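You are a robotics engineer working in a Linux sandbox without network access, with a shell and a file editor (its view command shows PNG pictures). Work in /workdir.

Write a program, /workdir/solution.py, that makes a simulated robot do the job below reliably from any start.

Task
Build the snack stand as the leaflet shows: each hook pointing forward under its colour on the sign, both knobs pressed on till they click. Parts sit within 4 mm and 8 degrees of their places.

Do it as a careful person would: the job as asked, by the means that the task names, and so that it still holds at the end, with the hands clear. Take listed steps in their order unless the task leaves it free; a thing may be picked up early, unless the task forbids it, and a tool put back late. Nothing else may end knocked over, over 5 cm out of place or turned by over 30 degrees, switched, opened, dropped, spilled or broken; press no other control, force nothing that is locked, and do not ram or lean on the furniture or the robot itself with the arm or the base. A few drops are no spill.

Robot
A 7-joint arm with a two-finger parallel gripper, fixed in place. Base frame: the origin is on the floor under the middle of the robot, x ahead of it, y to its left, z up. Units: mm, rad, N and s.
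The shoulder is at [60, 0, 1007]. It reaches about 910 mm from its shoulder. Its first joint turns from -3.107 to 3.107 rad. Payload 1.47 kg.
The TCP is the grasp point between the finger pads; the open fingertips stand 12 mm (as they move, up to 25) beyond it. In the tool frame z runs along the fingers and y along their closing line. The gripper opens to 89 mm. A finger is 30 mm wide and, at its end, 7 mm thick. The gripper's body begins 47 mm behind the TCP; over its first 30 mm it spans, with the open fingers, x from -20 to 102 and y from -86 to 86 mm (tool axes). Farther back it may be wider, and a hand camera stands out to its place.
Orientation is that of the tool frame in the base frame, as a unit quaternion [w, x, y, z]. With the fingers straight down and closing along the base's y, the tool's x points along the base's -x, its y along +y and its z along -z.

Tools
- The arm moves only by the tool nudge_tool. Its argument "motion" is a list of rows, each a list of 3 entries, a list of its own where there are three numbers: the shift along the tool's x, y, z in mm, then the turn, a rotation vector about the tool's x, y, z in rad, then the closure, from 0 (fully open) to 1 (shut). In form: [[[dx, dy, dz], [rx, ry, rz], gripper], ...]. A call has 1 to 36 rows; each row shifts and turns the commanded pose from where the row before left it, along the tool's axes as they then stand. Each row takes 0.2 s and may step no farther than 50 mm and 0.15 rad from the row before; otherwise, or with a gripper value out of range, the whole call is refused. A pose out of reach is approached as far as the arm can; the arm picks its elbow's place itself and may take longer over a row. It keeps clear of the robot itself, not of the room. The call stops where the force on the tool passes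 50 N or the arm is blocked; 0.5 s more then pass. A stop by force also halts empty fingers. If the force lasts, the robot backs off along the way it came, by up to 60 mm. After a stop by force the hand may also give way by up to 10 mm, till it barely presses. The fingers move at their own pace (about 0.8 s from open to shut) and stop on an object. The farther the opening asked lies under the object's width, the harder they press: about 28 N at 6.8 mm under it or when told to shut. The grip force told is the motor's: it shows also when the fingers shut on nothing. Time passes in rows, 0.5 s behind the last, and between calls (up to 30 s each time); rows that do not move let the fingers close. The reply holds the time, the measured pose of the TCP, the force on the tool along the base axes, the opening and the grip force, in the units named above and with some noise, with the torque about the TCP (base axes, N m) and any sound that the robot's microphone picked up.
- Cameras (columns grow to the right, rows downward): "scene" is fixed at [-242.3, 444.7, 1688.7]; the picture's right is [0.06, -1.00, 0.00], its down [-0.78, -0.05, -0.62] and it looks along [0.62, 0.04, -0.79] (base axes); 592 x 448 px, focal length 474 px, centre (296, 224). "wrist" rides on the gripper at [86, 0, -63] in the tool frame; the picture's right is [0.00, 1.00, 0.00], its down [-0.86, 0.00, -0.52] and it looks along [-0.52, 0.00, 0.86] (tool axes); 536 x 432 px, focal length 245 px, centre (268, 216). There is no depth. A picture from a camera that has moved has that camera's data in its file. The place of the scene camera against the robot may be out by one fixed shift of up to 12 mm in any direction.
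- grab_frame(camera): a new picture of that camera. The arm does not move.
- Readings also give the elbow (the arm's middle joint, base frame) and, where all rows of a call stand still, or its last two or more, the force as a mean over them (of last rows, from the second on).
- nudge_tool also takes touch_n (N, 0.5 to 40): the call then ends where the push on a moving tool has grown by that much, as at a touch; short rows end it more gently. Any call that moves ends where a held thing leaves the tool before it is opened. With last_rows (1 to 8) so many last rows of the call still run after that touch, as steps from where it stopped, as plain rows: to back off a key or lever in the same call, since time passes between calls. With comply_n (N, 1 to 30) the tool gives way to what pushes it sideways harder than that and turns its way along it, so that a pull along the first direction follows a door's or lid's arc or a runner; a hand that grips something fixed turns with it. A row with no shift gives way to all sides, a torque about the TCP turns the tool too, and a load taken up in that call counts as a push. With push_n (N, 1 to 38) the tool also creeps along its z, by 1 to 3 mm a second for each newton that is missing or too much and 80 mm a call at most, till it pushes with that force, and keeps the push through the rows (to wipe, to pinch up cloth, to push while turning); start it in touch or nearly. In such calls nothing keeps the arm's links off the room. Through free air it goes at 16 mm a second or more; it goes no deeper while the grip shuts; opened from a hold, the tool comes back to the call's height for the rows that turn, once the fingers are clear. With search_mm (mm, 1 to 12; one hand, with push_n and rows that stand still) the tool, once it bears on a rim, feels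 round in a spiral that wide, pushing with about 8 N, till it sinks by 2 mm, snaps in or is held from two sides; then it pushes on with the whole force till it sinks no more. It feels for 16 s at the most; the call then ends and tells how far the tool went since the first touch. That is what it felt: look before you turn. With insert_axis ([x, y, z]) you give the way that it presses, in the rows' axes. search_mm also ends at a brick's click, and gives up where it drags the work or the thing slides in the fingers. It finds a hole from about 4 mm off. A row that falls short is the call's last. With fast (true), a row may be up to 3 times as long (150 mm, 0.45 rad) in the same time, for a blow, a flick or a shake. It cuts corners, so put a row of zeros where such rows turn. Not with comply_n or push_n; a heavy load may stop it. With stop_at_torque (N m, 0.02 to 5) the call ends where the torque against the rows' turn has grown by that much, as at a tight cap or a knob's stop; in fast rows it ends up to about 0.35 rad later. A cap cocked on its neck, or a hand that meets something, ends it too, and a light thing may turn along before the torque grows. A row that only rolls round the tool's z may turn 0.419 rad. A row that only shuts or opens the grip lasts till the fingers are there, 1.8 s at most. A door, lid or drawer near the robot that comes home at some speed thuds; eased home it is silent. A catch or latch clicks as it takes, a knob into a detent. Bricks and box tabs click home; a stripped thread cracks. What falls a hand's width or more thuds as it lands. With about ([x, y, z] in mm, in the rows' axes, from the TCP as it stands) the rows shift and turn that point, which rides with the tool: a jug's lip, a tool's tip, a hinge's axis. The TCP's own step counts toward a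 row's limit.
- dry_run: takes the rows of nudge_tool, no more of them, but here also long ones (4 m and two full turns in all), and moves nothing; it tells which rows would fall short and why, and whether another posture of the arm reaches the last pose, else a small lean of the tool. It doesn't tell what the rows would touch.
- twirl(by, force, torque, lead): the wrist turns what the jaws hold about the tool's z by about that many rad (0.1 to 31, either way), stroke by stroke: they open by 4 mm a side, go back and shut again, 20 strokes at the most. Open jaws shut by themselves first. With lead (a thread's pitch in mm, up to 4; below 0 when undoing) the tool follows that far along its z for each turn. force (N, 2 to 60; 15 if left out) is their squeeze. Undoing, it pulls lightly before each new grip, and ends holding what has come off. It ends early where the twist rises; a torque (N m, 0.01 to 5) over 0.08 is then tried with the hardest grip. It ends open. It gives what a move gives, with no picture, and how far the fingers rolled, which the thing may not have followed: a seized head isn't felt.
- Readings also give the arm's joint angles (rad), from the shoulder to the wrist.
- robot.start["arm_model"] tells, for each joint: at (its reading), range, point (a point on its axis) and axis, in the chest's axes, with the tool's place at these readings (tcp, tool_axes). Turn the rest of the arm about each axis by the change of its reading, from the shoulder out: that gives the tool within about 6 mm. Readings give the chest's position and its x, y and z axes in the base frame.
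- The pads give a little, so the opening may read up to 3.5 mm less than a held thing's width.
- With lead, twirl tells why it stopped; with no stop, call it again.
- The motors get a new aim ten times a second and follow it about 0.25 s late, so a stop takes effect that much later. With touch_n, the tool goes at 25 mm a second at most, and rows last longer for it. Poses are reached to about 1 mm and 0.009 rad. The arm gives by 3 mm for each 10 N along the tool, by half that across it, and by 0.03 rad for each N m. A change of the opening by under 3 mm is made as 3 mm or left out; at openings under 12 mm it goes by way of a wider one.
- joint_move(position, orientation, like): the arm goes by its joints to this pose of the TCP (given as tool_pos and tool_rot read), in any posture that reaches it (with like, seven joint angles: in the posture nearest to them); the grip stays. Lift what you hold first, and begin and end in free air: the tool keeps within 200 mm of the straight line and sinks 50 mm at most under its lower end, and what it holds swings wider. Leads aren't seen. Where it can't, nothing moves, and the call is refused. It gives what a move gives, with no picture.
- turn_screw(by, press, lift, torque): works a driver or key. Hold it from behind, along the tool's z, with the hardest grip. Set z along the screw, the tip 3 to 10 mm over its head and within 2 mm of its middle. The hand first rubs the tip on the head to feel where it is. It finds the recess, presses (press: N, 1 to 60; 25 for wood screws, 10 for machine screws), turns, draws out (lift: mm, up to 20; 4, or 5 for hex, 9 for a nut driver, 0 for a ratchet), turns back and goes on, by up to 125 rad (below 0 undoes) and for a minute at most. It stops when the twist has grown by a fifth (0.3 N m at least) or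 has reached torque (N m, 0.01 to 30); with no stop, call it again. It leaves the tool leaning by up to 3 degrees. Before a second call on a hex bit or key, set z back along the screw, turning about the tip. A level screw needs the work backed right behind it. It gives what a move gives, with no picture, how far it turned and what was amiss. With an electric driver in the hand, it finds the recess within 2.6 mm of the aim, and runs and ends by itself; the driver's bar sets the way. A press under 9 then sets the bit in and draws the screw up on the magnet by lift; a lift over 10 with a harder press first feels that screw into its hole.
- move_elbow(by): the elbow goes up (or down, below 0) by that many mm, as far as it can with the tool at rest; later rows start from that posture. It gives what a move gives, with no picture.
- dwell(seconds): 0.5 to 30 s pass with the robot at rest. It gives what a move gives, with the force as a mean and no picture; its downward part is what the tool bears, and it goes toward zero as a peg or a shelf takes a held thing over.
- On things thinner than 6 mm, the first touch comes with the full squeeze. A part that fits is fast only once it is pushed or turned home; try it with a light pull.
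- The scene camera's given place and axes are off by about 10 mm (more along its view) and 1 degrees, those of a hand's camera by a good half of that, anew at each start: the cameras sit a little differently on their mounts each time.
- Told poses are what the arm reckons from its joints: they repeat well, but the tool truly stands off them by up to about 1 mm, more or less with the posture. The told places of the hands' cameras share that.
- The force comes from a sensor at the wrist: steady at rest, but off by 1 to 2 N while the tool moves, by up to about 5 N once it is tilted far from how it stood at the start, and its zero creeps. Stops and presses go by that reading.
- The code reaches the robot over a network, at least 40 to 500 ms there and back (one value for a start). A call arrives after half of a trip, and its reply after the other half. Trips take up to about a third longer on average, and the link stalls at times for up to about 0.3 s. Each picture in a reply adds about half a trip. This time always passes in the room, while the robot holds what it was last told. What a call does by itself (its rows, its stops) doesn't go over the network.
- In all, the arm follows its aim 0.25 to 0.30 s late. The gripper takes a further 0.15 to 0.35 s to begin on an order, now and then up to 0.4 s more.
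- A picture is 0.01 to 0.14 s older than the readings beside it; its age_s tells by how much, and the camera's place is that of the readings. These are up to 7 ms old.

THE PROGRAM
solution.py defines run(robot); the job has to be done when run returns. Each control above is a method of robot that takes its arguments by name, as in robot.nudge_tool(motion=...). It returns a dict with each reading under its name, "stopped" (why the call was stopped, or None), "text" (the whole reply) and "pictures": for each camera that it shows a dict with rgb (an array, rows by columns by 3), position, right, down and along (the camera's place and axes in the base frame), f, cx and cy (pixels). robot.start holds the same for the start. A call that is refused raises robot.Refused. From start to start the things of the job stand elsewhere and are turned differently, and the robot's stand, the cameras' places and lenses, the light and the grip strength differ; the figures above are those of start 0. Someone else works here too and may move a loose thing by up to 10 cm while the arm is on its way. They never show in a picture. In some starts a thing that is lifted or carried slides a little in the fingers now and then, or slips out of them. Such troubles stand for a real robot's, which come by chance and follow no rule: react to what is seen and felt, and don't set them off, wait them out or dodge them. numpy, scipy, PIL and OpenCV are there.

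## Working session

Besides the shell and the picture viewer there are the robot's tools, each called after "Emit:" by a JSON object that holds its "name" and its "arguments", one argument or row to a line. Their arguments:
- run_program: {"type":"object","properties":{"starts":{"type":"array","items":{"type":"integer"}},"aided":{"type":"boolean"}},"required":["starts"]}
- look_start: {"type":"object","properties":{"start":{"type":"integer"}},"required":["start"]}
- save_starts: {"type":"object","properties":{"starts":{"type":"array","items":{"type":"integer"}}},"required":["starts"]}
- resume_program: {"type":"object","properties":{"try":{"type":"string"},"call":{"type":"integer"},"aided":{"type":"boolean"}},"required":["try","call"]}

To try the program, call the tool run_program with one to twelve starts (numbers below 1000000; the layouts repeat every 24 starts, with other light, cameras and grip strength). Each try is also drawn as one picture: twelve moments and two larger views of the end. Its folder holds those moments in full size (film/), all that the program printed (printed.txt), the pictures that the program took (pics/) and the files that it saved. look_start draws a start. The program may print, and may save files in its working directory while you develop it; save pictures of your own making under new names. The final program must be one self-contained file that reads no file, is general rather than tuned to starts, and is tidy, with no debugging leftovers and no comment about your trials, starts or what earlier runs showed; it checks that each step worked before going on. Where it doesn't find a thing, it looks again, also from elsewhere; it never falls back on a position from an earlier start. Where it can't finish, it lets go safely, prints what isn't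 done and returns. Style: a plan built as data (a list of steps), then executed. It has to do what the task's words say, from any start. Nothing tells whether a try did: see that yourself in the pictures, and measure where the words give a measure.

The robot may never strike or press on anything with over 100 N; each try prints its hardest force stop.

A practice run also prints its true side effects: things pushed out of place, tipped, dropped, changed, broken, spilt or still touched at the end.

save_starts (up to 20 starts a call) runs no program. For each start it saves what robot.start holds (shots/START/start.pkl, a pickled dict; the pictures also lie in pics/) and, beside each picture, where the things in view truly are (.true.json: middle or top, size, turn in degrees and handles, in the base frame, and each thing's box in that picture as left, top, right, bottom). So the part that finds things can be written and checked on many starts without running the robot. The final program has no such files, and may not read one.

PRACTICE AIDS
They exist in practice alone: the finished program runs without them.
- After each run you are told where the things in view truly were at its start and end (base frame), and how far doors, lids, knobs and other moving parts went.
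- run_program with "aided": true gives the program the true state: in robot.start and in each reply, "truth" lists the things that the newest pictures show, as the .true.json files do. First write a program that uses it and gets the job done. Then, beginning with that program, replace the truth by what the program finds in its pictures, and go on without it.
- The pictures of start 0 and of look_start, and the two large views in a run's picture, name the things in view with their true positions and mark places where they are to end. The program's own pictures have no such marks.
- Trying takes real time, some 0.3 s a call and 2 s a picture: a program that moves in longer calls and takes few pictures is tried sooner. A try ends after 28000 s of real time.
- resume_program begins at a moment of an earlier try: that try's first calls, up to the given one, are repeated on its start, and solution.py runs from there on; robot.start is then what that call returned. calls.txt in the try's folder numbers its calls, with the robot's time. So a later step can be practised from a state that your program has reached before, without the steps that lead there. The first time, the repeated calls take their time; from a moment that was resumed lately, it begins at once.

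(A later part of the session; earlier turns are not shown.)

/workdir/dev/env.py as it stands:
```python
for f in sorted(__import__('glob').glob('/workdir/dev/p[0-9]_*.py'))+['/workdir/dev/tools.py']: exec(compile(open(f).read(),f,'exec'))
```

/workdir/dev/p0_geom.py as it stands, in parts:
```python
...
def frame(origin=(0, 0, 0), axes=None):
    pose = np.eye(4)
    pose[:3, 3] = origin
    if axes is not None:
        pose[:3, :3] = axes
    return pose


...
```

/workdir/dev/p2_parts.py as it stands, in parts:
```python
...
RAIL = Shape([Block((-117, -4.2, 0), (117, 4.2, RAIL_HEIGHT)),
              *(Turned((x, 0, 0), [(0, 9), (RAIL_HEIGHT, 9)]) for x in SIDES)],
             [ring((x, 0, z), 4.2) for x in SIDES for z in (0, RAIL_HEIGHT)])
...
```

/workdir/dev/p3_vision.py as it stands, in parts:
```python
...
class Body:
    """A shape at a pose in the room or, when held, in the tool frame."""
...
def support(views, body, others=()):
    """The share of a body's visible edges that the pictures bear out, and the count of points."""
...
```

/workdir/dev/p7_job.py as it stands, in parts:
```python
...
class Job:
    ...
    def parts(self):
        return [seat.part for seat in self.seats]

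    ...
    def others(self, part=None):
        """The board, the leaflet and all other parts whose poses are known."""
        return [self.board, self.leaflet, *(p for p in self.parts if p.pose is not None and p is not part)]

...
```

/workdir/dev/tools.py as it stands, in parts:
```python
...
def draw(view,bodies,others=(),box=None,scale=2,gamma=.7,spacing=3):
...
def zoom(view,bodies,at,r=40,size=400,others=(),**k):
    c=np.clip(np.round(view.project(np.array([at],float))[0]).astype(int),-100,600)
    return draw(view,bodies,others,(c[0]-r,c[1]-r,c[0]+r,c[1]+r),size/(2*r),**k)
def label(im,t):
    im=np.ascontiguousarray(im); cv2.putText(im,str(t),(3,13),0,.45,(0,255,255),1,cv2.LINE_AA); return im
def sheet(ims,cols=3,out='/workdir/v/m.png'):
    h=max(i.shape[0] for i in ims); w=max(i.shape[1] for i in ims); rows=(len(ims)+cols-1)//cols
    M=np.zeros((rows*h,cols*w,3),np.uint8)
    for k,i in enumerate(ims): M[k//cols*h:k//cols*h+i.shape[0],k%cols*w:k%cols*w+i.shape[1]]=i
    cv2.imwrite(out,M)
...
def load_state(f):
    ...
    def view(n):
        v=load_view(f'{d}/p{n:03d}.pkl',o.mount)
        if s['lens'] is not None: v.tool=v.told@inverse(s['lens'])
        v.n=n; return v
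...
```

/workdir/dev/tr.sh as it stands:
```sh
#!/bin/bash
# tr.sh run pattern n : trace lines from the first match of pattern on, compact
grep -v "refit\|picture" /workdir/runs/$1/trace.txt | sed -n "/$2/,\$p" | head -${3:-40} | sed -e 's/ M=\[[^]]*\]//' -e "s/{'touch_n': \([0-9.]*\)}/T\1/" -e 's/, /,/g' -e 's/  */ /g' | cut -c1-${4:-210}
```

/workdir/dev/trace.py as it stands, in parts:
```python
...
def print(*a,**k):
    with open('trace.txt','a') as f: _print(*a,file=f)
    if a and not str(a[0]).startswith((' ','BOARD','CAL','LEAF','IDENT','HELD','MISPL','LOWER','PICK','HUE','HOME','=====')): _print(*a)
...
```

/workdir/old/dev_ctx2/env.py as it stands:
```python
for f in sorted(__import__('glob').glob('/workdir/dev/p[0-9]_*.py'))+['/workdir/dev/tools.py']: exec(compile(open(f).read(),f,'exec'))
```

View /workdir/runs/018_start0/film.png

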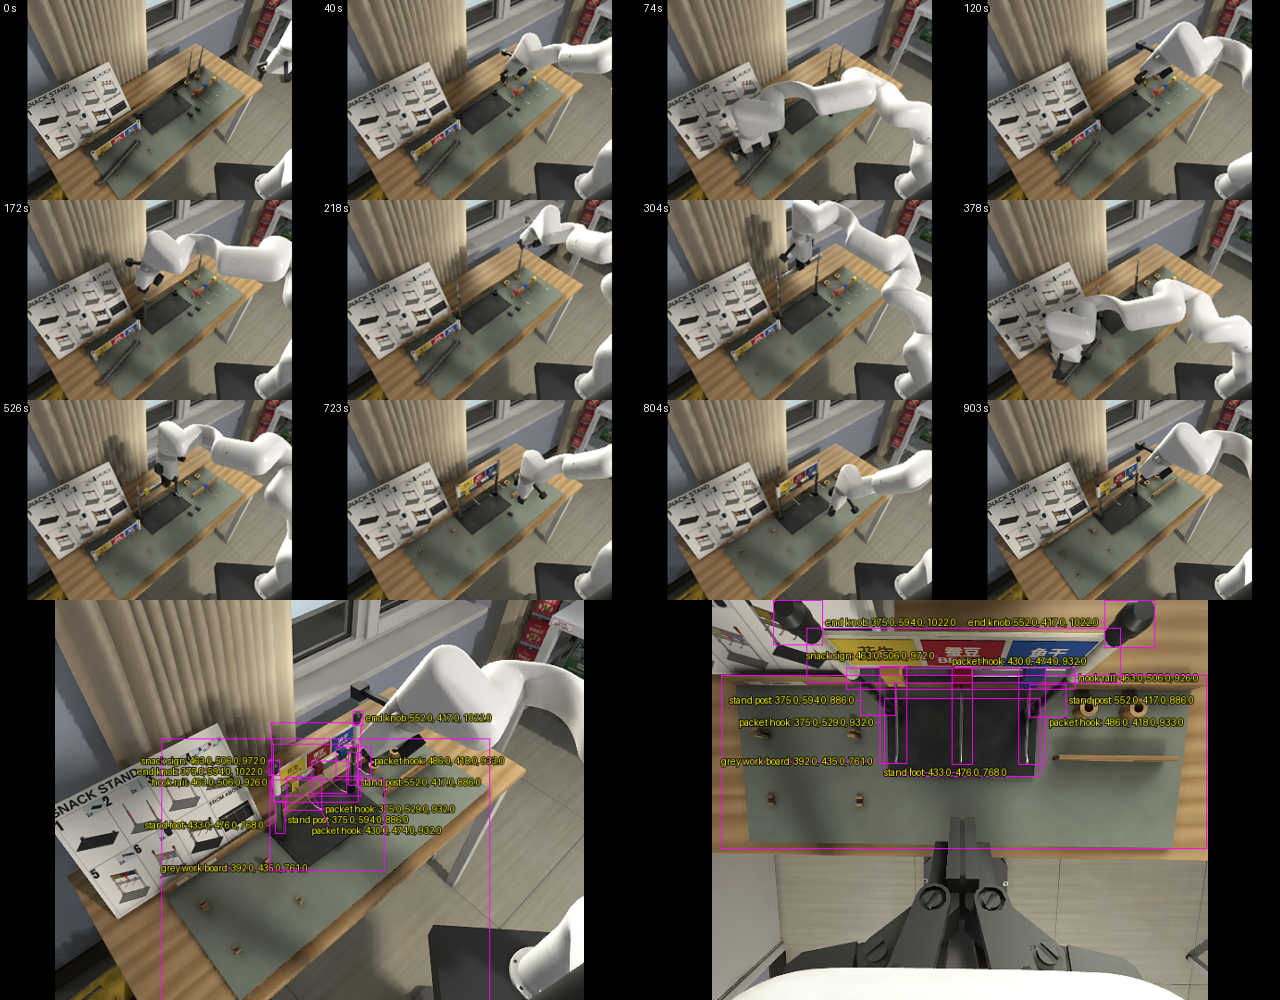

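```bash
cd /workdir; grep -v "picture\|#" runs/018_start17/trace.txt | cut -c1-170 | sed -n '/find the parts/,/secure/p' | head -90; dev/tr.sh 018_start17 "PICK knob cost 3.1" 16 230
```

```text
===== find the parts call 24 cpu 11
      refit rail 0.66/320 [-360.6, -137.3, -1.0] [-12, -3, 181]
      refit rail 0.66/320 [-360.6, -137.3, -1.0] [-12, -3, 181]
      refit rail 0.66/320 [-360.6, -137.3, -1.0] [5, -18, -2961]
      refit rail 0.28/272 [-358.5, -153.7, 6.7] [214, -2401, -1834]
      refit rail 0.49/273 [-410.3, -146.5, -1.0] [-14, -7, 182]
      refit rail 0.40/344 [-322.2, -129.3, -0.5] [5, 40, -2959]
      refit rail 0.25/315 [-396.7, -139.9, -1.3] [1264, 114, 160]
      refit rail 0.66/320 [-360.5, -137.3, -1.0] [4, -18, -2961]
      refit rail 0.66/320 [-360.6, -137.3, -1.0] [-12, -4, 181]
      refit rail 0.28/271 [-362.3, -132.8, 1.0] [1299, 121, 153]
      refit rail 0.48/279 [-413.1, -147.0, -1.1] [15, -21, -2958]
      refit rail 0.41/321 [-322.3, -129.9, -0.6] [0, -4, 181]
      refit rail 0.26/315 [-393.3, -160.6, 5.3] [224, -2437, -1794]
IDENT rail True [-360.6, -137.3, -1.0] [-12, -4, 181] [0.65, 0.64] | est-true [1.3, 0.9, -1.4] true [-362.0, -138.0, 11.0] yaw -35.0 tilt 0
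      refit knob 0.24/153 [139.3, -152.5, 23.4] [-2293, -985, -992]
      refit knob 0.24/153 [139.3, -152.5, 23.4] [-2293, -985, -992]
      refit knob 0.20/151 [149.5, -136.7, 23.9] [1088, -2056, 425]
      refit knob 0.58/148 [137.2, -155.4, 11.2] [-1626, -863, -1618]
      refit knob 0.20/129 [142.8, -136.0, -2.1] [236, -52, 1042]
      refit knob 0.15/146 [141.5, -141.9, 29.3] [3052, 471, -159]
      refit knob 0.11/162 [137.2, -122.7, 16.6] [1923, -792, 1590]
      refit knob 0.19/153 [149.7, -136.6, 24.6] [808, -2213, 179]
      refit knob 0.24/154 [139.6, -152.7, 23.2] [-2193, -1235, -1067]
      refit knob 0.24/144 [153.6, -134.6, 15.4] [670, -1617, 566]
      refit knob 0.17/154 [141.6, -136.5, 2.1] [153, 54, -2050]
      refit knob 0.17/139 [146.1, -143.4, 22.8] [348, -3064, -109]
      refit knob 0.09/130 [159.9, -135.5, 9.3] [-619, -1432, -660]
IDENT knob True [137.2, -155.4, 11.2] [-1626, -863, -1618] [0.58, 0.53] | est-true [0.6, 0.5, -0.2] true [144.0, -144.0, 11.0] yaw -169.0 tilt 90
      refit knob 0.24/154 [-92.1, 180.5, 14.2] [-2785, -644, -1186]
      refit knob 0.24/154 [-92.1, 180.5, 14.2] [-2785, -644, -1186]
      refit knob 0.32/142 [-88.7, 189.1, -3.9] [1362, -946, 1529]
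      refit knob 0.29/149 [-78.7, 185.7, 16.0] [880, -2260, 321]
      refit knob 0.30/128 [-85.6, 178.3, -11.7] [128, -94, -2599]
      refit knob 0.24/138 [-90.8, 177.2, 18.4] [1130, 2808, 54]
      refit knob 0.13/133 [-75.9, 186.9, 17.1] [2665, -1545, 280]
      refit knob 0.32/157 [-76.0, 187.0, 15.2] [666, -2138, 396]
      refit knob 0.22/134 [-83.7, 167.2, -1.7] [-1024, -1371, -956]
      refit knob 0.24/164 [-93.9, 173.0, 11.9] [-2273, -875, -1403]
      refit knob 0.30/129 [-85.5, 178.3, -11.6] [-73, -98, 530]
      refit knob 0.24/137 [-90.7, 177.3, 18.7] [-2864, 1237, -140]
      refit knob 0.14/131 [-76.1, 186.7, 16.3] [1507, 2547, -114]
      refit knob 0.20/302 [-95.3, 175.8, 11.2] [-2419, -641, -1473]
      refit knob 0.20/302 [-95.3, 175.8, 11.2] [-2419, -641, -1473]
      refit knob 0.25/240 [-89.0, 188.7, -5.3] [1372, -949, 1542]
      refit knob 0.19/272 [-92.2, 176.2, 13.6] [-2586, -1005, -1034]
      refit knob 0.25/234 [-89.4, 177.6, -14.9] [-72, 19, -2057]
      refit knob 0.20/243 [-88.6, 177.1, 14.5] [-2513, 1814, -55]
      refit knob 0.11/223 [-72.0, 169.9, 16.5] [1906, 2452, 37]
      refit knob 0.25/279 [-76.3, 185.3, 11.2] [657, -2158, 355]
      refit knob 0.24/238 [-83.2, 166.7, -5.0] [-913, -1393, -907]
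      refit knob 0.24/284 [-76.4, 186.4, 14.1] [855, -2107, 329]
      refit knob 0.25/229 [-87.6, 176.0, -14.9] [-99, 37, 1080]
      refit knob 0.20/249 [-89.5, 177.7, 18.8] [1735, 2489, 72]
      refit knob 0.11/246 [-72.2, 174.7, 22.7] [2401, -1811, 198]
IDENT knob False [-76.3, 185.3, 11.2] [657, -2158, 355] [] | est-true [0.7, 0.4, 0.1] true [-86.0, 178.0, 2.0] yaw 27.0 tilt 90
HOME twist 0.4
      refit knob 0.04/151 [-367.8, -191.7, 4.2] [-2093, -235, -2106]
      refit knob 0.04/151 [-367.8, -191.7, 4.2] [-2093, -235, -2106]
      refit knob 0.14/77 [-450.9, -146.0, 2.7] [-1184, -1189, -1215]
      refit knob 0.25/152 [-405.3, -186.6, 5.7] [-1239, -1264, -1183]
      refit knob 0.28/84 [-451.6, -187.3, -3.1] [1176, -1159, 1233]
      refit knob 0.55/72 [-302.8, -121.7, 11.1] [-1077, -1277, -1089]
      refit knob 0.14/140 [-277.7, -185.7, 17.3] [1253, -2167, 472]
      refit knob 0.05/155 [-341.8, -190.7, 4.5] [129, -1570, 110]
      refit knob 0.14/81 [-450.7, -118.2, 1.8] [1211, -1265, 1172]
      refit knob 0.14/121 [-405.7, -159.1, -3.6] [1156, -1146, 1255]
      refit knob 0.18/58 [-452.0, -215.1, 0.5] [-1243, -1250, -1183]
      refit knob 0.27/66 [-306.0, -93.8, 10.3] [1340, -1124, 1336]
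      refit knob 0.10/144 [-287.3, -204.3, 17.2] [-2222, -1248, -1008]
IDENT knob True [-302.8, -121.7, 11.1] [-1077, -1277, -1089] [0.56, 0.35] | est-true [-219.2, -286.4, 8.8] true [-86.0, 178.0, 2.0] yaw 27.0 tilt 90
HOME twist 0.5
===== secure the knobs call 70 cpu 31
PICK knob cost 3.1 (0,0,18) spot [-7.0,-0.0,18.0] tilt 0.05 -> 1.57 goal [-125.0,100.0,257.5] [0,0,1833]
 #361 nudge1 t=710.7 p=[326.4,303.3,844.3] F=[-0.3,-0.2,0.3] o=50.8/0.0 q=[0.9,-0.0,-0.0,2.4,0.0,0.7,-1.6] ez=1301
 #362 nudge10 t=713.4 p=[284.7,340.6,822.7] F=[-0.2,-0.4,0.5] o=50.8/0.0 q=[1.0,0.1,0.0,2.4,-0.0,0.7,-0.5] ez=1296
 #364 nudge1 t=714.8 p=[284.6,340.4,822.9] F=[-0.2,-0.7,0.4] o=50.8/0.0 q=[1.0,0.1,0.0,2.4,-0.0,0.7,-0.5] ez=1296
 #365 nudge12 T4 t=717.9 p=[284.9,338.4,777.4] F=[-0.3,-0.4,0.6] o=50.8/0.0 q=[1.0,0.2,-0.0,2.4,-0.0,0.6,-0.6] ez=1286
 #366 nudge1 t=719.8 p=[284.7,338.2,777.2] F=[-0.3,-0.5,0.5] o=22.3/28.1 q=[1.0,0.2,-0.0,2.4,-0.0,0.6,-0.6] ez=1286
 #367 nudge3 T12 t=721.1 p=[284.2,337.9,789.2] F=[-0.2,-0.3,0.3] o=22.3/27.3 q=[1.0,0.1,-0.0,2.4,-0.0,0.6,-0.6] ez=1289
 #368 nudge17 t=723.5 p=[249.3,369.7,901.5] F=[-0.9,0.5,1.0] o=0.0/22.3 q=[0.9,-0.3,0.2,2.9,-0.1,-0.1,-0.2] ez=1301 stopped in row 8: the held thing left the tool; the commanded pose is now the measured one
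fit the left knob: stopped in row 8: the held thing left the tool; the commanded pose is now the measured one
HOME twist 0.3
 #369 nudge8 t=725.9 p=[315.6,357.4,1108.3] F=[-0.7,0.5,0.9] o=0.0/22.3 q=[0.8,-0.5,0.2,2.2,0.0,0.9,0.2] ez=1291 heard: thud,thud
 #370 nudge1 t=727.9 p=[315.5,357.5,1108.5] F=[-0.8,0.4,0.8] o=88.9/0.0 q=[0.8,-0.5,0.2,2.2,0.0,0.9,0.2] ez=1291
 #371 nudge10 t=731.0 p=[207.8,357.4,847.6] F=[0.2,-0.3,0.6] o=88.9/0.1 q=[0.7,-0.1,0.5,2.5,0.1,0.7,1.0] ez=1303
 #373 joint0 t=732.8 p=[207.5,358.2,848.0] F=[-0.2,-0.3,0.6] o=88.9/0.0 q=[1.1,-0.1,0.1,2.5,0.0,0.7,1.1] ez=1303
 #374 nudge15 t=736.5 p=[261.9,321.1,847.5] F=[-0.3,-0.4,0.4] o=88.9/0.0 q=[1.1,-0.1,-0.1,2.5,-0.0,0.7,-0.6] ez=1304
IDENT knob False [-20.1,-199.8,3.6] [-2001,-385,-2025] [] | est-true [78.8,-373.1,1.4] true [-86.0,178.0,2.0] yaw 27.0 tilt 90
```

```bash
cd /workdir; dev/tr.sh 018_start0 "PICK rail" 130 200 | grep -v "nudge1 T6" | sed -e 's/ q=.*ez=[0-9]*//' | head -64
```

```text
PICK rail cost 2.3 (0,0,6) spot [0.0,0.0,13.0] tilt 0.03 -> 0.00 goal [0.0,100.0,187.5] [0,3142,0]
 #135 nudge1 t=272.2 p=[112.8,500.6,843.8] F=[0.2,-0.7,-1.4] o=36.0/0.1
 #136 joint0 t=273.6 p=[112.8,500.6,843.8] F=[0.2,-1.0,-1.6] o=36.0/0.0
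 #137 nudge15 t=277.3 p=[126.6,653.7,820.5] F=[0.0,-0.4,0.1] o=36.0/0.0
 #139 nudge1 t=278.7 p=[128.6,653.3,822.2] F=[0.2,-0.1,-0.1] o=36.0/0.0
 #140 nudge12 T4 t=281.9 p=[129.4,654.3,777.8] F=[0.2,-0.3,0.4] o=36.0/0.1
 #141 nudge1 t=283.5 p=[129.0,654.1,777.9] F=[-0.2,-1.1,0.4] o=7.9/27.8
 #142 nudge3 T12 t=284.8 p=[129.2,654.1,791.8] F=[0.0,-0.1,-1.2] o=7.9/28.0
 #143 nudge15 t=288.7 p=[430.9,471.1,1061.1] F=[0.4,-0.4,-0.9] o=7.9/28.3
HELD rail off 9.8 vs grip [7.01 0.86 1.49] [ 0.94 -20.01 -3.49] 0.60/73 | est-true [-5.1,-0.5,-0.9] true [-2.0,54.0,294.0] yaw 135.0 tilt 0
 #145 nudge1 t=290.9 p=[431.9,472.1,1089.5] F=[0.3,-0.3,-1.0] o=7.9/28.2
 #146 nudge2 t=292.0 p=[468.9,499.8,1062.7] F=[0.2,-0.3,-0.7] o=7.9/27.8
HELD rail off 0.4 vs grip [7.17 0.86 1.53] [ 1.06 -21.75 -3.57] 0.58/73 | est-true [-5.8,0.0,-1.6] true [6.0,100.0,295.0] yaw 135.0 tilt 1
MISPLACED [[-0.0,-0.1],[-0.0,-0.6]]
 #148 nudge3 T4 t=293.9 p=[468.7,499.8,1053.9] F=[0.1,-0.4,-0.9] o=7.9/27.9
 #152 nudge10 T4 t=299.6 p=[467.9,499.5,1048.4] F=[0.2,-0.2,-0.9] o=7.9/27.4 stopped in row 7: TOUCH
LOWERED left 102.7 of 108 [-0.7,99.6,290.2] [7,3137,2]
 #153 nudge2 t=300.8 p=[468.2,499.3,1063.1] F=[0.1,-0.3,-1.2] o=7.9/28.0
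 #154 nudge1 t=301.8 p=[468.7,499.5,1064.4] F=[0.1,-0.5,-0.9] o=7.9/28.1
HELD rail off 0.4 vs grip [7.29 0.88 1.71] [ 0.6 -22.87 -4.58] 0.57/73 | est-true [-5.8,-0.3,-1.5] true [6.0,100.0,297.0] yaw 135.0 tilt 1
MISPLACED [[-0.0,-0.1],[-0.0,-0.6]]
 #156 nudge3 T4 t=303.5 p=[469.3,499.5,1052.4] F=[0.2,-0.1,-1.5] o=7.9/27.7
 #159 nudge11 T4 t=307.5 p=[469.3,499.5,1048.0] F=[0.2,-0.4,0.7] o=7.9/28.3 stopped in row 7: TOUCH
LOWERED left 102.7 of 108 [0.3,100.6,290.2] [8,3135,6]
 #160 nudge2 t=308.8 p=[469.8,500.2,1062.3] F=[0.0,-0.3,-1.2] o=7.9/28.1
 #161 nudge1 t=309.8 p=[469.0,499.3,1062.8] F=[0.1,-0.4,-1.2] o=7.9/27.5
HELD rail off 0.3 vs grip [7.39 0.88 1.8 ] [ 0.17 -23.92 -4.59] 0.58/73 | est-true [-6.0,-0.4,-1.6] true [6.0,100.0,296.0] yaw 135.0 tilt 1
MISPLACED [[-0.0,-0.1],[-0.0,-0.6]]
 #163 nudge3 T4 t=311.5 p=[468.4,498.6,1053.6] F=[0.4,-0.2,-1.0] o=7.9/27.9
 #165 nudge11 T4 t=314.5 p=[467.4,498.1,1048.3] F=[0.1,-0.4,0.5] o=7.9/27.9 stopped in row 7: TOUCH
LOWERED left 103.5 of 108 [-0.7,98.0,291.0] [4,3135,2]
 #166 nudge2 t=315.6 p=[467.7,497.8,1060.8] F=[-0.1,-0.2,-0.9] o=7.9/27.6
 #167 nudge1 t=316.6 p=[470.0,499.0,1062.4] F=[0.3,-0.2,-0.9] o=7.9/27.8
HELD rail off 0.3 vs grip [7.5 0.86 1.85] [ -0.39 -25.22 -4.4 ] 0.56/73 | est-true [-5.6,-0.5,-2.2] true [6.0,101.0,296.0] yaw 135.0 tilt 1
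MISPLACED [[-0.0,-0.1],[-0.0,-0.6]]
 #169 nudge3 T4 t=318.4 p=[470.3,498.1,1053.7] F=[-0.2,0.0,-0.9] o=7.9/27.8
 #170 nudge11 T4 t=320.7 p=[469.8,497.9,1046.9] F=[0.1,-0.2,0.7] o=7.9/28.3 stopped in row 8: TOUCH
LOWERED left 101.8 of 108 [1.4,99.6,289.3] [5,3129,-3]
 #171 nudge3 t=322.1 p=[470.3,497.8,1062.0] F=[0.1,-0.3,-1.1] o=7.9/28.2
 #172 nudge1 t=323.2 p=[469.4,499.3,1063.4] F=[0.0,-0.2,-1.2] o=7.9/27.9
HELD rail off 0.4 vs grip [7.65 0.84 1.96] [ -0.55 -26.58 -4.2 ] 0.57/73 | est-true [-6.0,0.1,-1.5] true [6.0,100.0,296.0] yaw 135.0 tilt 1
MISPLACED [[-0.0,-0.1],[-0.0,-0.6]]
 #174 nudge3 T4 t=325.0 p=[468.2,498.9,1053.1] F=[0.3,-0.4,-1.2] o=7.9/27.7
 #177 nudge11 T4 t=329.3 p=[467.7,499.4,1047.3] F=[0.2,-0.3,-0.3] o=7.9/27.9 stopped in row 8: TOUCH
LOWERED left 102.0 of 108 [-1.5,99.2,289.5] [-3,3134,3]
 #178 nudge3 t=330.7 p=[468.3,499.4,1062.2] F=[0.0,-0.2,-1.1] o=7.9/27.6
 #179 nudge1 t=331.7 p=[469.4,498.9,1062.9] F=[-0.1,-0.2,-1.0] o=7.9/27.9
HELD rail off 0.4 vs grip [7.8 0.87 2.08] [ -0.49 -27.98 -4.57] 0.57/72 | est-true [-5.6,-0.3,-1.9] true [6.0,100.0,296.0] yaw 135.0 tilt 1
MISPLACED [[-0.0,-0.1],[-0.0,-0.6]]
 #181 nudge3 T4 t=333.5 p=[471.6,500.6,1053.4] F=[0.2,-0.4,-0.8] o=7.9/27.6
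 #186 nudge11 T4 t=339.4 p=[470.2,500.5,1047.1] F=[0.3,-0.4,1.6] o=7.9/27.9 stopped in row 7: TOUCH
LOWERED left 101.9 of 108 [-0.5,101.8,289.4] [12,3133,2]
 #187 nudge3 t=340.7 p=[470.4,499.9,1063.1] F=[0.2,-0.2,-1.0] o=7.9/27.8
 #188 nudge1 t=341.7 p=[470.2,498.9,1062.7] F=[0.3,-0.4,-1.3] o=7.9/27.5
HELD rail off 0.3 vs grip [7.93 0.87 2.14] [ -0.5 -28.99 -4.51] 0.60/71 | est-true [-6.4,-0.6,-2.3] true [6.0,101.0,297.0] yaw 135.0 tilt 1
MISPLACED [[-0.0,-0.1],[-0.0,-0.6]]
 #190 nudge3 T4 t=343.7 p=[467.4,496.2,1052.3] F=[0.0,-0.4,-1.0] o=7.9/27.9
 #193 nudge10 T4 t=347.7 p=[468.2,496.6,1047.5] F=[0.5,-0.5,0.1] o=7.9/27.9 stopped in row 7: TOUCH
LOWERED left 103.1 of 108 [0.0,97.4,290.6] [5,3138,0]
 #194 nudge2 t=348.9 p=[468.0,497.2,1060.7] F=[-0.3,-0.2,-1.0] o=7.9/28.0
fit the rail: the rail does not go in
 #195 nudge4 t=350.6 p=[391.9,421.3,1060.2] F=[-0.7,0.5,-0.3] o=7.9/27.6
 #196 nudge15 t=354.5 p=[135.2,648.6,792.4] F=[-0.1,-0.8,-0.9] o=7.9/27.8
HELD rail off 1.4 vs grip [8.25 0.65 2.38] [ -0.61 -35.15 -0.51] 0.59/68 | est-true [-6.8,-1.7,-2.3] true [-336.0,-30.0,26.0] yaw 147.0 tilt 2
```

```bash
cd /workdir; dev/tr.sh 018_start19 "fit the middle hook call" 200 200 | sed -e 's/ q=.*ez=[0-9]*//' | grep -v "nudge[0-9]* t=.*o=88" | sed -n '1,/right hook call/p'
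```

```text
===== fit the middle hook call 244 cpu 66
 #247 joint0 t=510.1 p=[416.3,-126.4,875.5] F=[0.0,0.3,0.0] o=88.8/0.1
 #248 joint0 t=511.5 p=[416.4,-126.1,875.0] F=[0.3,0.2,0.1] o=88.8/0.0
IDENT hook True [210.5,19.0,45.6] [51,-3,-9] [0.5,0.46] | est-true [-1.3,0.7,-1.8] true [211.0,-26.0,30.0] yaw -90.0 tilt 3
PICK hook cost 0.9 (0,0,-4) spot [0.0,0.0,12.0] tilt 0.05 -> 0.00 goal [0.0,100.0,199.5] [0,0,0]
 #251 nudge1 t=519.8 p=[409.8,-138.2,875.5] F=[0.1,0.2,0.0] o=47.1/0.0
 #252 nudge8 t=522.2 p=[451.7,-130.0,846.3] F=[-0.4,0.3,0.0] o=46.7/0.0
 #254 nudge1 t=523.6 p=[453.1,-130.4,846.5] F=[-0.3,-0.2,-0.2] o=46.7/0.2
 #255 nudge12 T4 t=526.7 p=[454.1,-130.2,800.6] F=[0.1,0.2,0.3] o=46.7/0.0
 #256 nudge1 t=528.8 p=[454.0,-130.1,800.8] F=[-0.2,0.1,0.2] o=19.1/27.4
 #257 nudge7 T12 t=530.9 p=[454.7,-130.0,832.7] F=[0.0,-0.3,-0.2] o=19.1/27.8
 #258 nudge1 t=531.9 p=[454.8,-130.2,862.2] F=[-0.3,-0.3,-0.1] o=19.1/27.6
 #259 nudge1 t=532.9 p=[426.0,-129.7,863.3] F=[0.3,-0.2,-0.2] o=19.1/27.9
 #260 nudge9 t=534.6 p=[453.7,-32.8,920.3] F=[0.0,-0.3,-0.1] o=0.0/23.2 heard: thud stopped in row 5: the held thing left the tool; the commanded pose is now 
fit the middle hook: stopped in row 5: the held thing left the tool; the commanded pose is now the measured one
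HOME twist 0.2
 #261 nudge17 t=538.8 p=[376.2,81.4,1106.8] F=[-0.3,0.0,-0.5] o=0.0/22.5
 #265 joint0 t=545.9 p=[416.9,-31.4,866.1] F=[-0.1,-0.3,0.0] o=88.8/0.0
IDENT hook True [168.1,1.3,30.5] [-4,2,310] [0.6,0.56] | est-true [-1.6,1.3,-0.6] true [183.0,-43.0,16.0] yaw -72.0 tilt 0
===== fit the middle hook call 268 cpu 71
IDENT hook True [168.1,1.2,30.4] [7,1,311] [0.65,0.58] | est-true [-1.6,1.4,-1.1] true [183.0,-43.0,16.0] yaw -72.0 tilt 0
PICK hook cost 1.0 (0,0,-4) spot [7.0,0.0,12.0] tilt 0.01 -> 0.00 goal [0.0,100.0,199.5] [0,0,0]
 #273 nudge1 t=565.2 p=[386.4,-106.4,862.3] F=[0.2,0.0,-0.1] o=47.6/0.0
 #274 nudge6 t=567.1 p=[434.0,-81.3,831.8] F=[0.2,-0.3,0.2] o=47.6/0.1
 #276 nudge1 t=568.5 p=[433.8,-81.5,831.5] F=[-0.2,-0.2,0.1] o=47.6/0.0
 #277 nudge12 T4 t=571.7 p=[433.7,-81.1,787.0] F=[0.3,-0.2,-0.1] o=47.6/0.0
 #278 nudge1 t=573.8 p=[433.7,-81.2,787.2] F=[0.3,-0.1,-0.1] o=18.9/27.9
 #279 nudge3 T12 t=575.1 p=[433.6,-81.2,798.8] F=[0.3,-0.3,-0.3] o=18.9/27.6
 #280 nudge3 t=576.5 p=[433.7,-81.0,868.7] F=[-0.1,0.0,-0.5] o=18.9/27.9
 #281 nudge8 t=579.0 p=[486.1,87.7,989.3] F=[0.3,0.0,-0.6] o=18.9/28.0
HELD hook off 4.3 vs grip [-1.66 -0.37 1.78] [ -6.76 35.74 -10.56] 0.60/236 | est-true [-1.4,0.7,-1.5] true [0.0,5.0,219.0] yaw -90.0 tilt 0
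 #283 joint0 t=581.0 p=[486.4,87.8,988.9] F=[0.1,0.2,-0.1] o=18.9/27.7
 #284 nudge2 t=582.2 p=[535.2,85.3,991.8] F=[0.2,-0.1,0.2] o=18.9/27.7
HELD hook off 0.8 vs grip [-1.52 -0.41 1.68] [-14.38 32.34 -18.71] 0.56/238 | est-true [-0.5,0.3,-1.0] true [1.0,54.0,220.0] yaw -90.0 tilt 2
MISPLACED [[0.6,-0.0]]
 #286 nudge3 T4 t=584.1 p=[535.1,85.4,982.0] F=[-0.1,-0.1,0.0] o=18.9/27.7
 #287 nudge11 T4 t=587.0 p=[535.4,85.2,964.9] F=[0.0,0.1,0.1] o=18.9/28.0
 #288 nudge11 T4 t=589.5 p=[536.0,84.8,956.5] F=[-0.1,-0.3,0.4] o=18.9/27.8 stopped in row 9: TOUCH
LOWERED left -1.1 of 24 [1.1,100.4,198.4] [2,-2,5]
 #289 nudge1 t=591.1 p=[535.9,84.8,956.5] F=[0.3,-0.1,0.0] o=47.1/0.1
 #290 nudge4 t=592.6 p=[534.3,84.0,1001.4] F=[-0.2,-0.3,-0.3] o=47.1/0.0
IDENT hook True [1.5,99.6,199.5] [30,0,-18] [0.64,0.5] | est-true [-1.7,1.0,-2.0] true [2.0,54.0,185.0] yaw -91.0 tilt 1
HOME twist 0.0
===== fit the right hook call 296 cpu 73
```

```bash
cd /workdir/dev; ls ../runs/018_start0/s1[34]*; ls ../runs/018_start17/s0[4-7]*; OMP_NUM_THREADS=1 python3 - <<'EOF'
exec(open('env.py').read())
s=load_state('/workdir/runs/018_start0/s144_held.pkl'); v=s.view(144); p=s.parts[2]
ims=[draw(v,[p],s.others(p),scale=1.5)]
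q=Body(RAIL,frame((-5.5,0,-1))@p.pose,True); ims.append(draw(v,[q],s.others(p),scale=1.5))
print(support([v],p,s.others(p)),support([v],q,s.others(p)))
f=sorted(glob.glob('/workdir/runs/018_start17/s0[4-7]*_ident.pkl'))[-1]
s=load_state(f); p=s.parts[8]; print(f,s.raw['views'])
for n in s.raw['views'][8]: ims.append(zoom(s.view(n),[p],p.middle,45,640,s.others(p)))
sheet(ims,2)
EOF
```

```text
../runs/018_start0/s134_ident.pkl
../runs/018_start0/s144_held.pkl
../runs/018_start0/s147_held.pkl
../runs/018_start17/s050_ident.pkl
../runs/018_start17/s068_ident.pkl
../runs/018_start17/s070_step.pkl
../runs/018_start17/s076_ident.pkl
(np.float64(0.5972932130353588), 73) (np.float64(0.5918890456963346), 64)
/workdir/runs/018_start17/s076_ident.pkl [[6, 8, 10, 13, 15, 17, 20, 22], [6, 8, 10, 13, 15, 17, 20, 22], [27, 31], [6, 8, 10, 13, 15, 17, 20, 22], [6, 8, 10, 13, 15, 17, 20, 22], [6, 8, 10, 13, 15, 17, 20, 22], [6, 8, 10, 13, 15, 17, 20, 22], [72, 76], [66, 68]]
```

View /workdir/v/m.png

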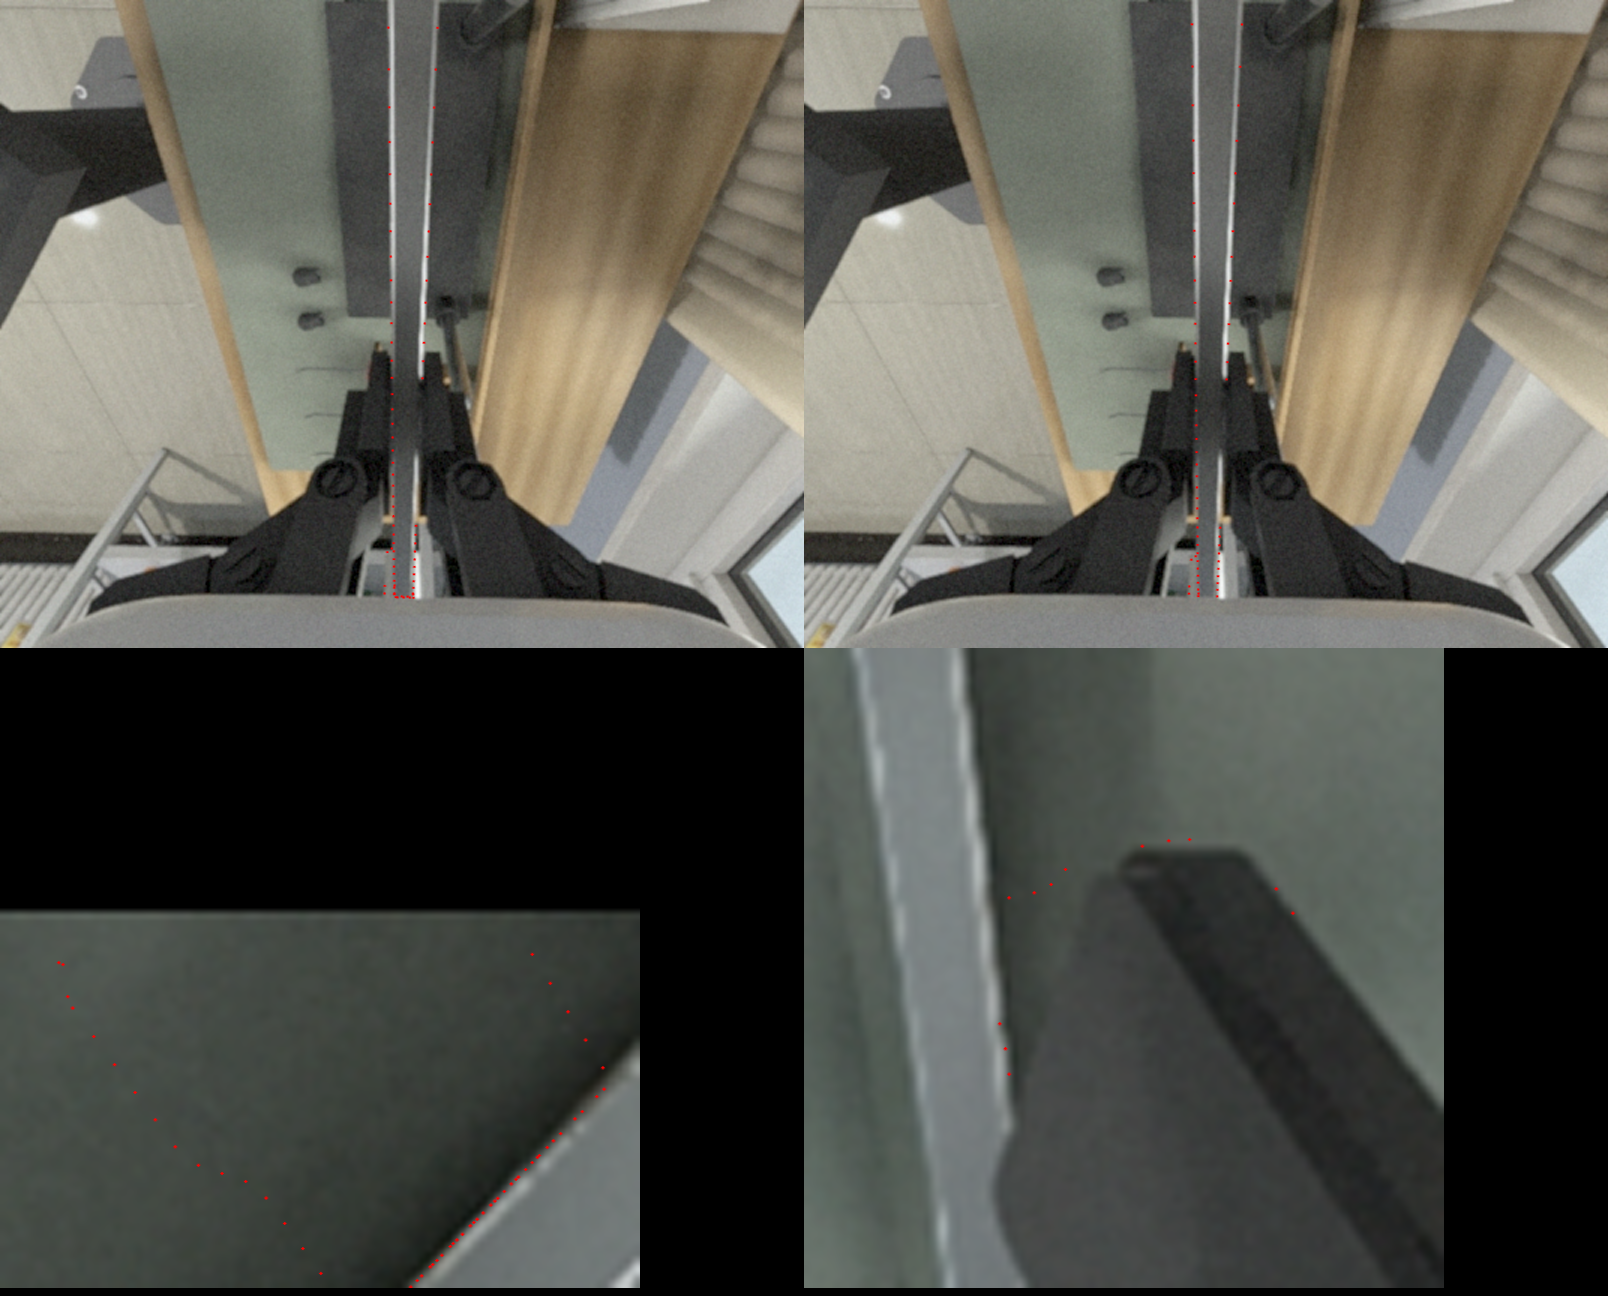

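```bash
cd /workdir/dev; ls ../runs/018_start17/s0[2-5]* ../runs/018_start17/s4[01]*; OMP_NUM_THREADS=1 python3 - <<'EOF'
exec(open('env.py').read())
fs=sorted(glob.glob('/workdir/runs/018_start17/s4*_ident.pkl'))
s=load_state(fs[1]); p=s.parts[7]; print(fs[1],s.raw['views'][7]); ims=[]
ps=[int(f[-7:-4]) for f in sorted(glob.glob('/workdir/runs/018_start17/p*.pkl'))]
ns=[n for n in ps if 38<n<=50][-4:]+s.raw['views'][7]; print(ns)
for n in ns: ims.append(label(zoom(s.view(n),[p],p.middle,30,420,[s.board,s.leaflet],spacing=5),n))
sheet(ims,3)
EOF
```

```text
../runs/018_start17/s022_survey.pkl
../runs/018_start17/s024_step.pkl
../runs/018_start17/s031_ident.pkl
../runs/018_start17/s037_ident.pkl
../runs/018_start17/s050_ident.pkl
../runs/018_start17/s402_ident.pkl
../runs/018_start17/s410_ident.pkl
../runs/018_start17/s410_step.pkl
../runs/018_start17/s417_ident.pkl
../runs/018_start17/s418_step.pkl
/workdir/runs/018_start17/s410_ident.pkl [408, 410]
[39, 44, 46, 50, 408, 410]
```

View /workdir/v/m.png

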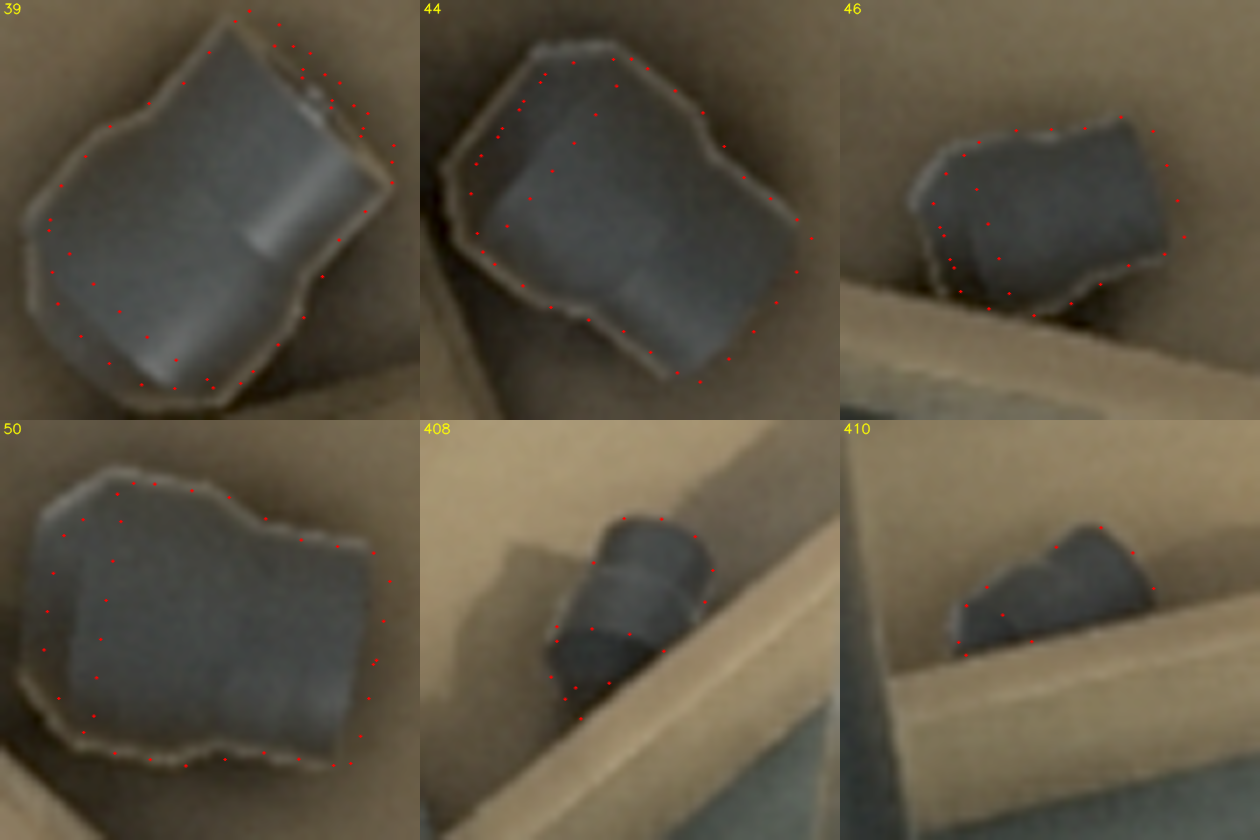

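```bash
cd /workdir; wc -l dev/*.py; cat dev/build.sh
```

```text
    22 dev/debug.py
     1 dev/env.py
   103 dev/exp1.py
    27 dev/exp2.py
    25 dev/mkresume.py
    17 dev/mont.py
     2 dev/only_survey.py
    98 dev/p0_geom.py
   152 dev/p1_shape.py
   105 dev/p2_parts.py
   217 dev/p3_vision.py
    82 dev/p4_scan.py
   328 dev/p5_plan.py
   128 dev/p6_arm.py
   589 dev/p7_job.py
    46 dev/t_plan.py
    57 dev/tools.py
    53 dev/trace.py
  2052 total
#!/bin/bash
# build.sh [extra files]: dev build with tracing;  build.sh final: the plain program
cd /workdir/dev
if [ "$1" = final ]; then cat p[0-9]_*.py > ../solution.py; else cat p[0-9]_*.py debug.py trace.py "$@" > ../solution.py; fi
python3 -c "exec(open('../solution.py').read())"
```

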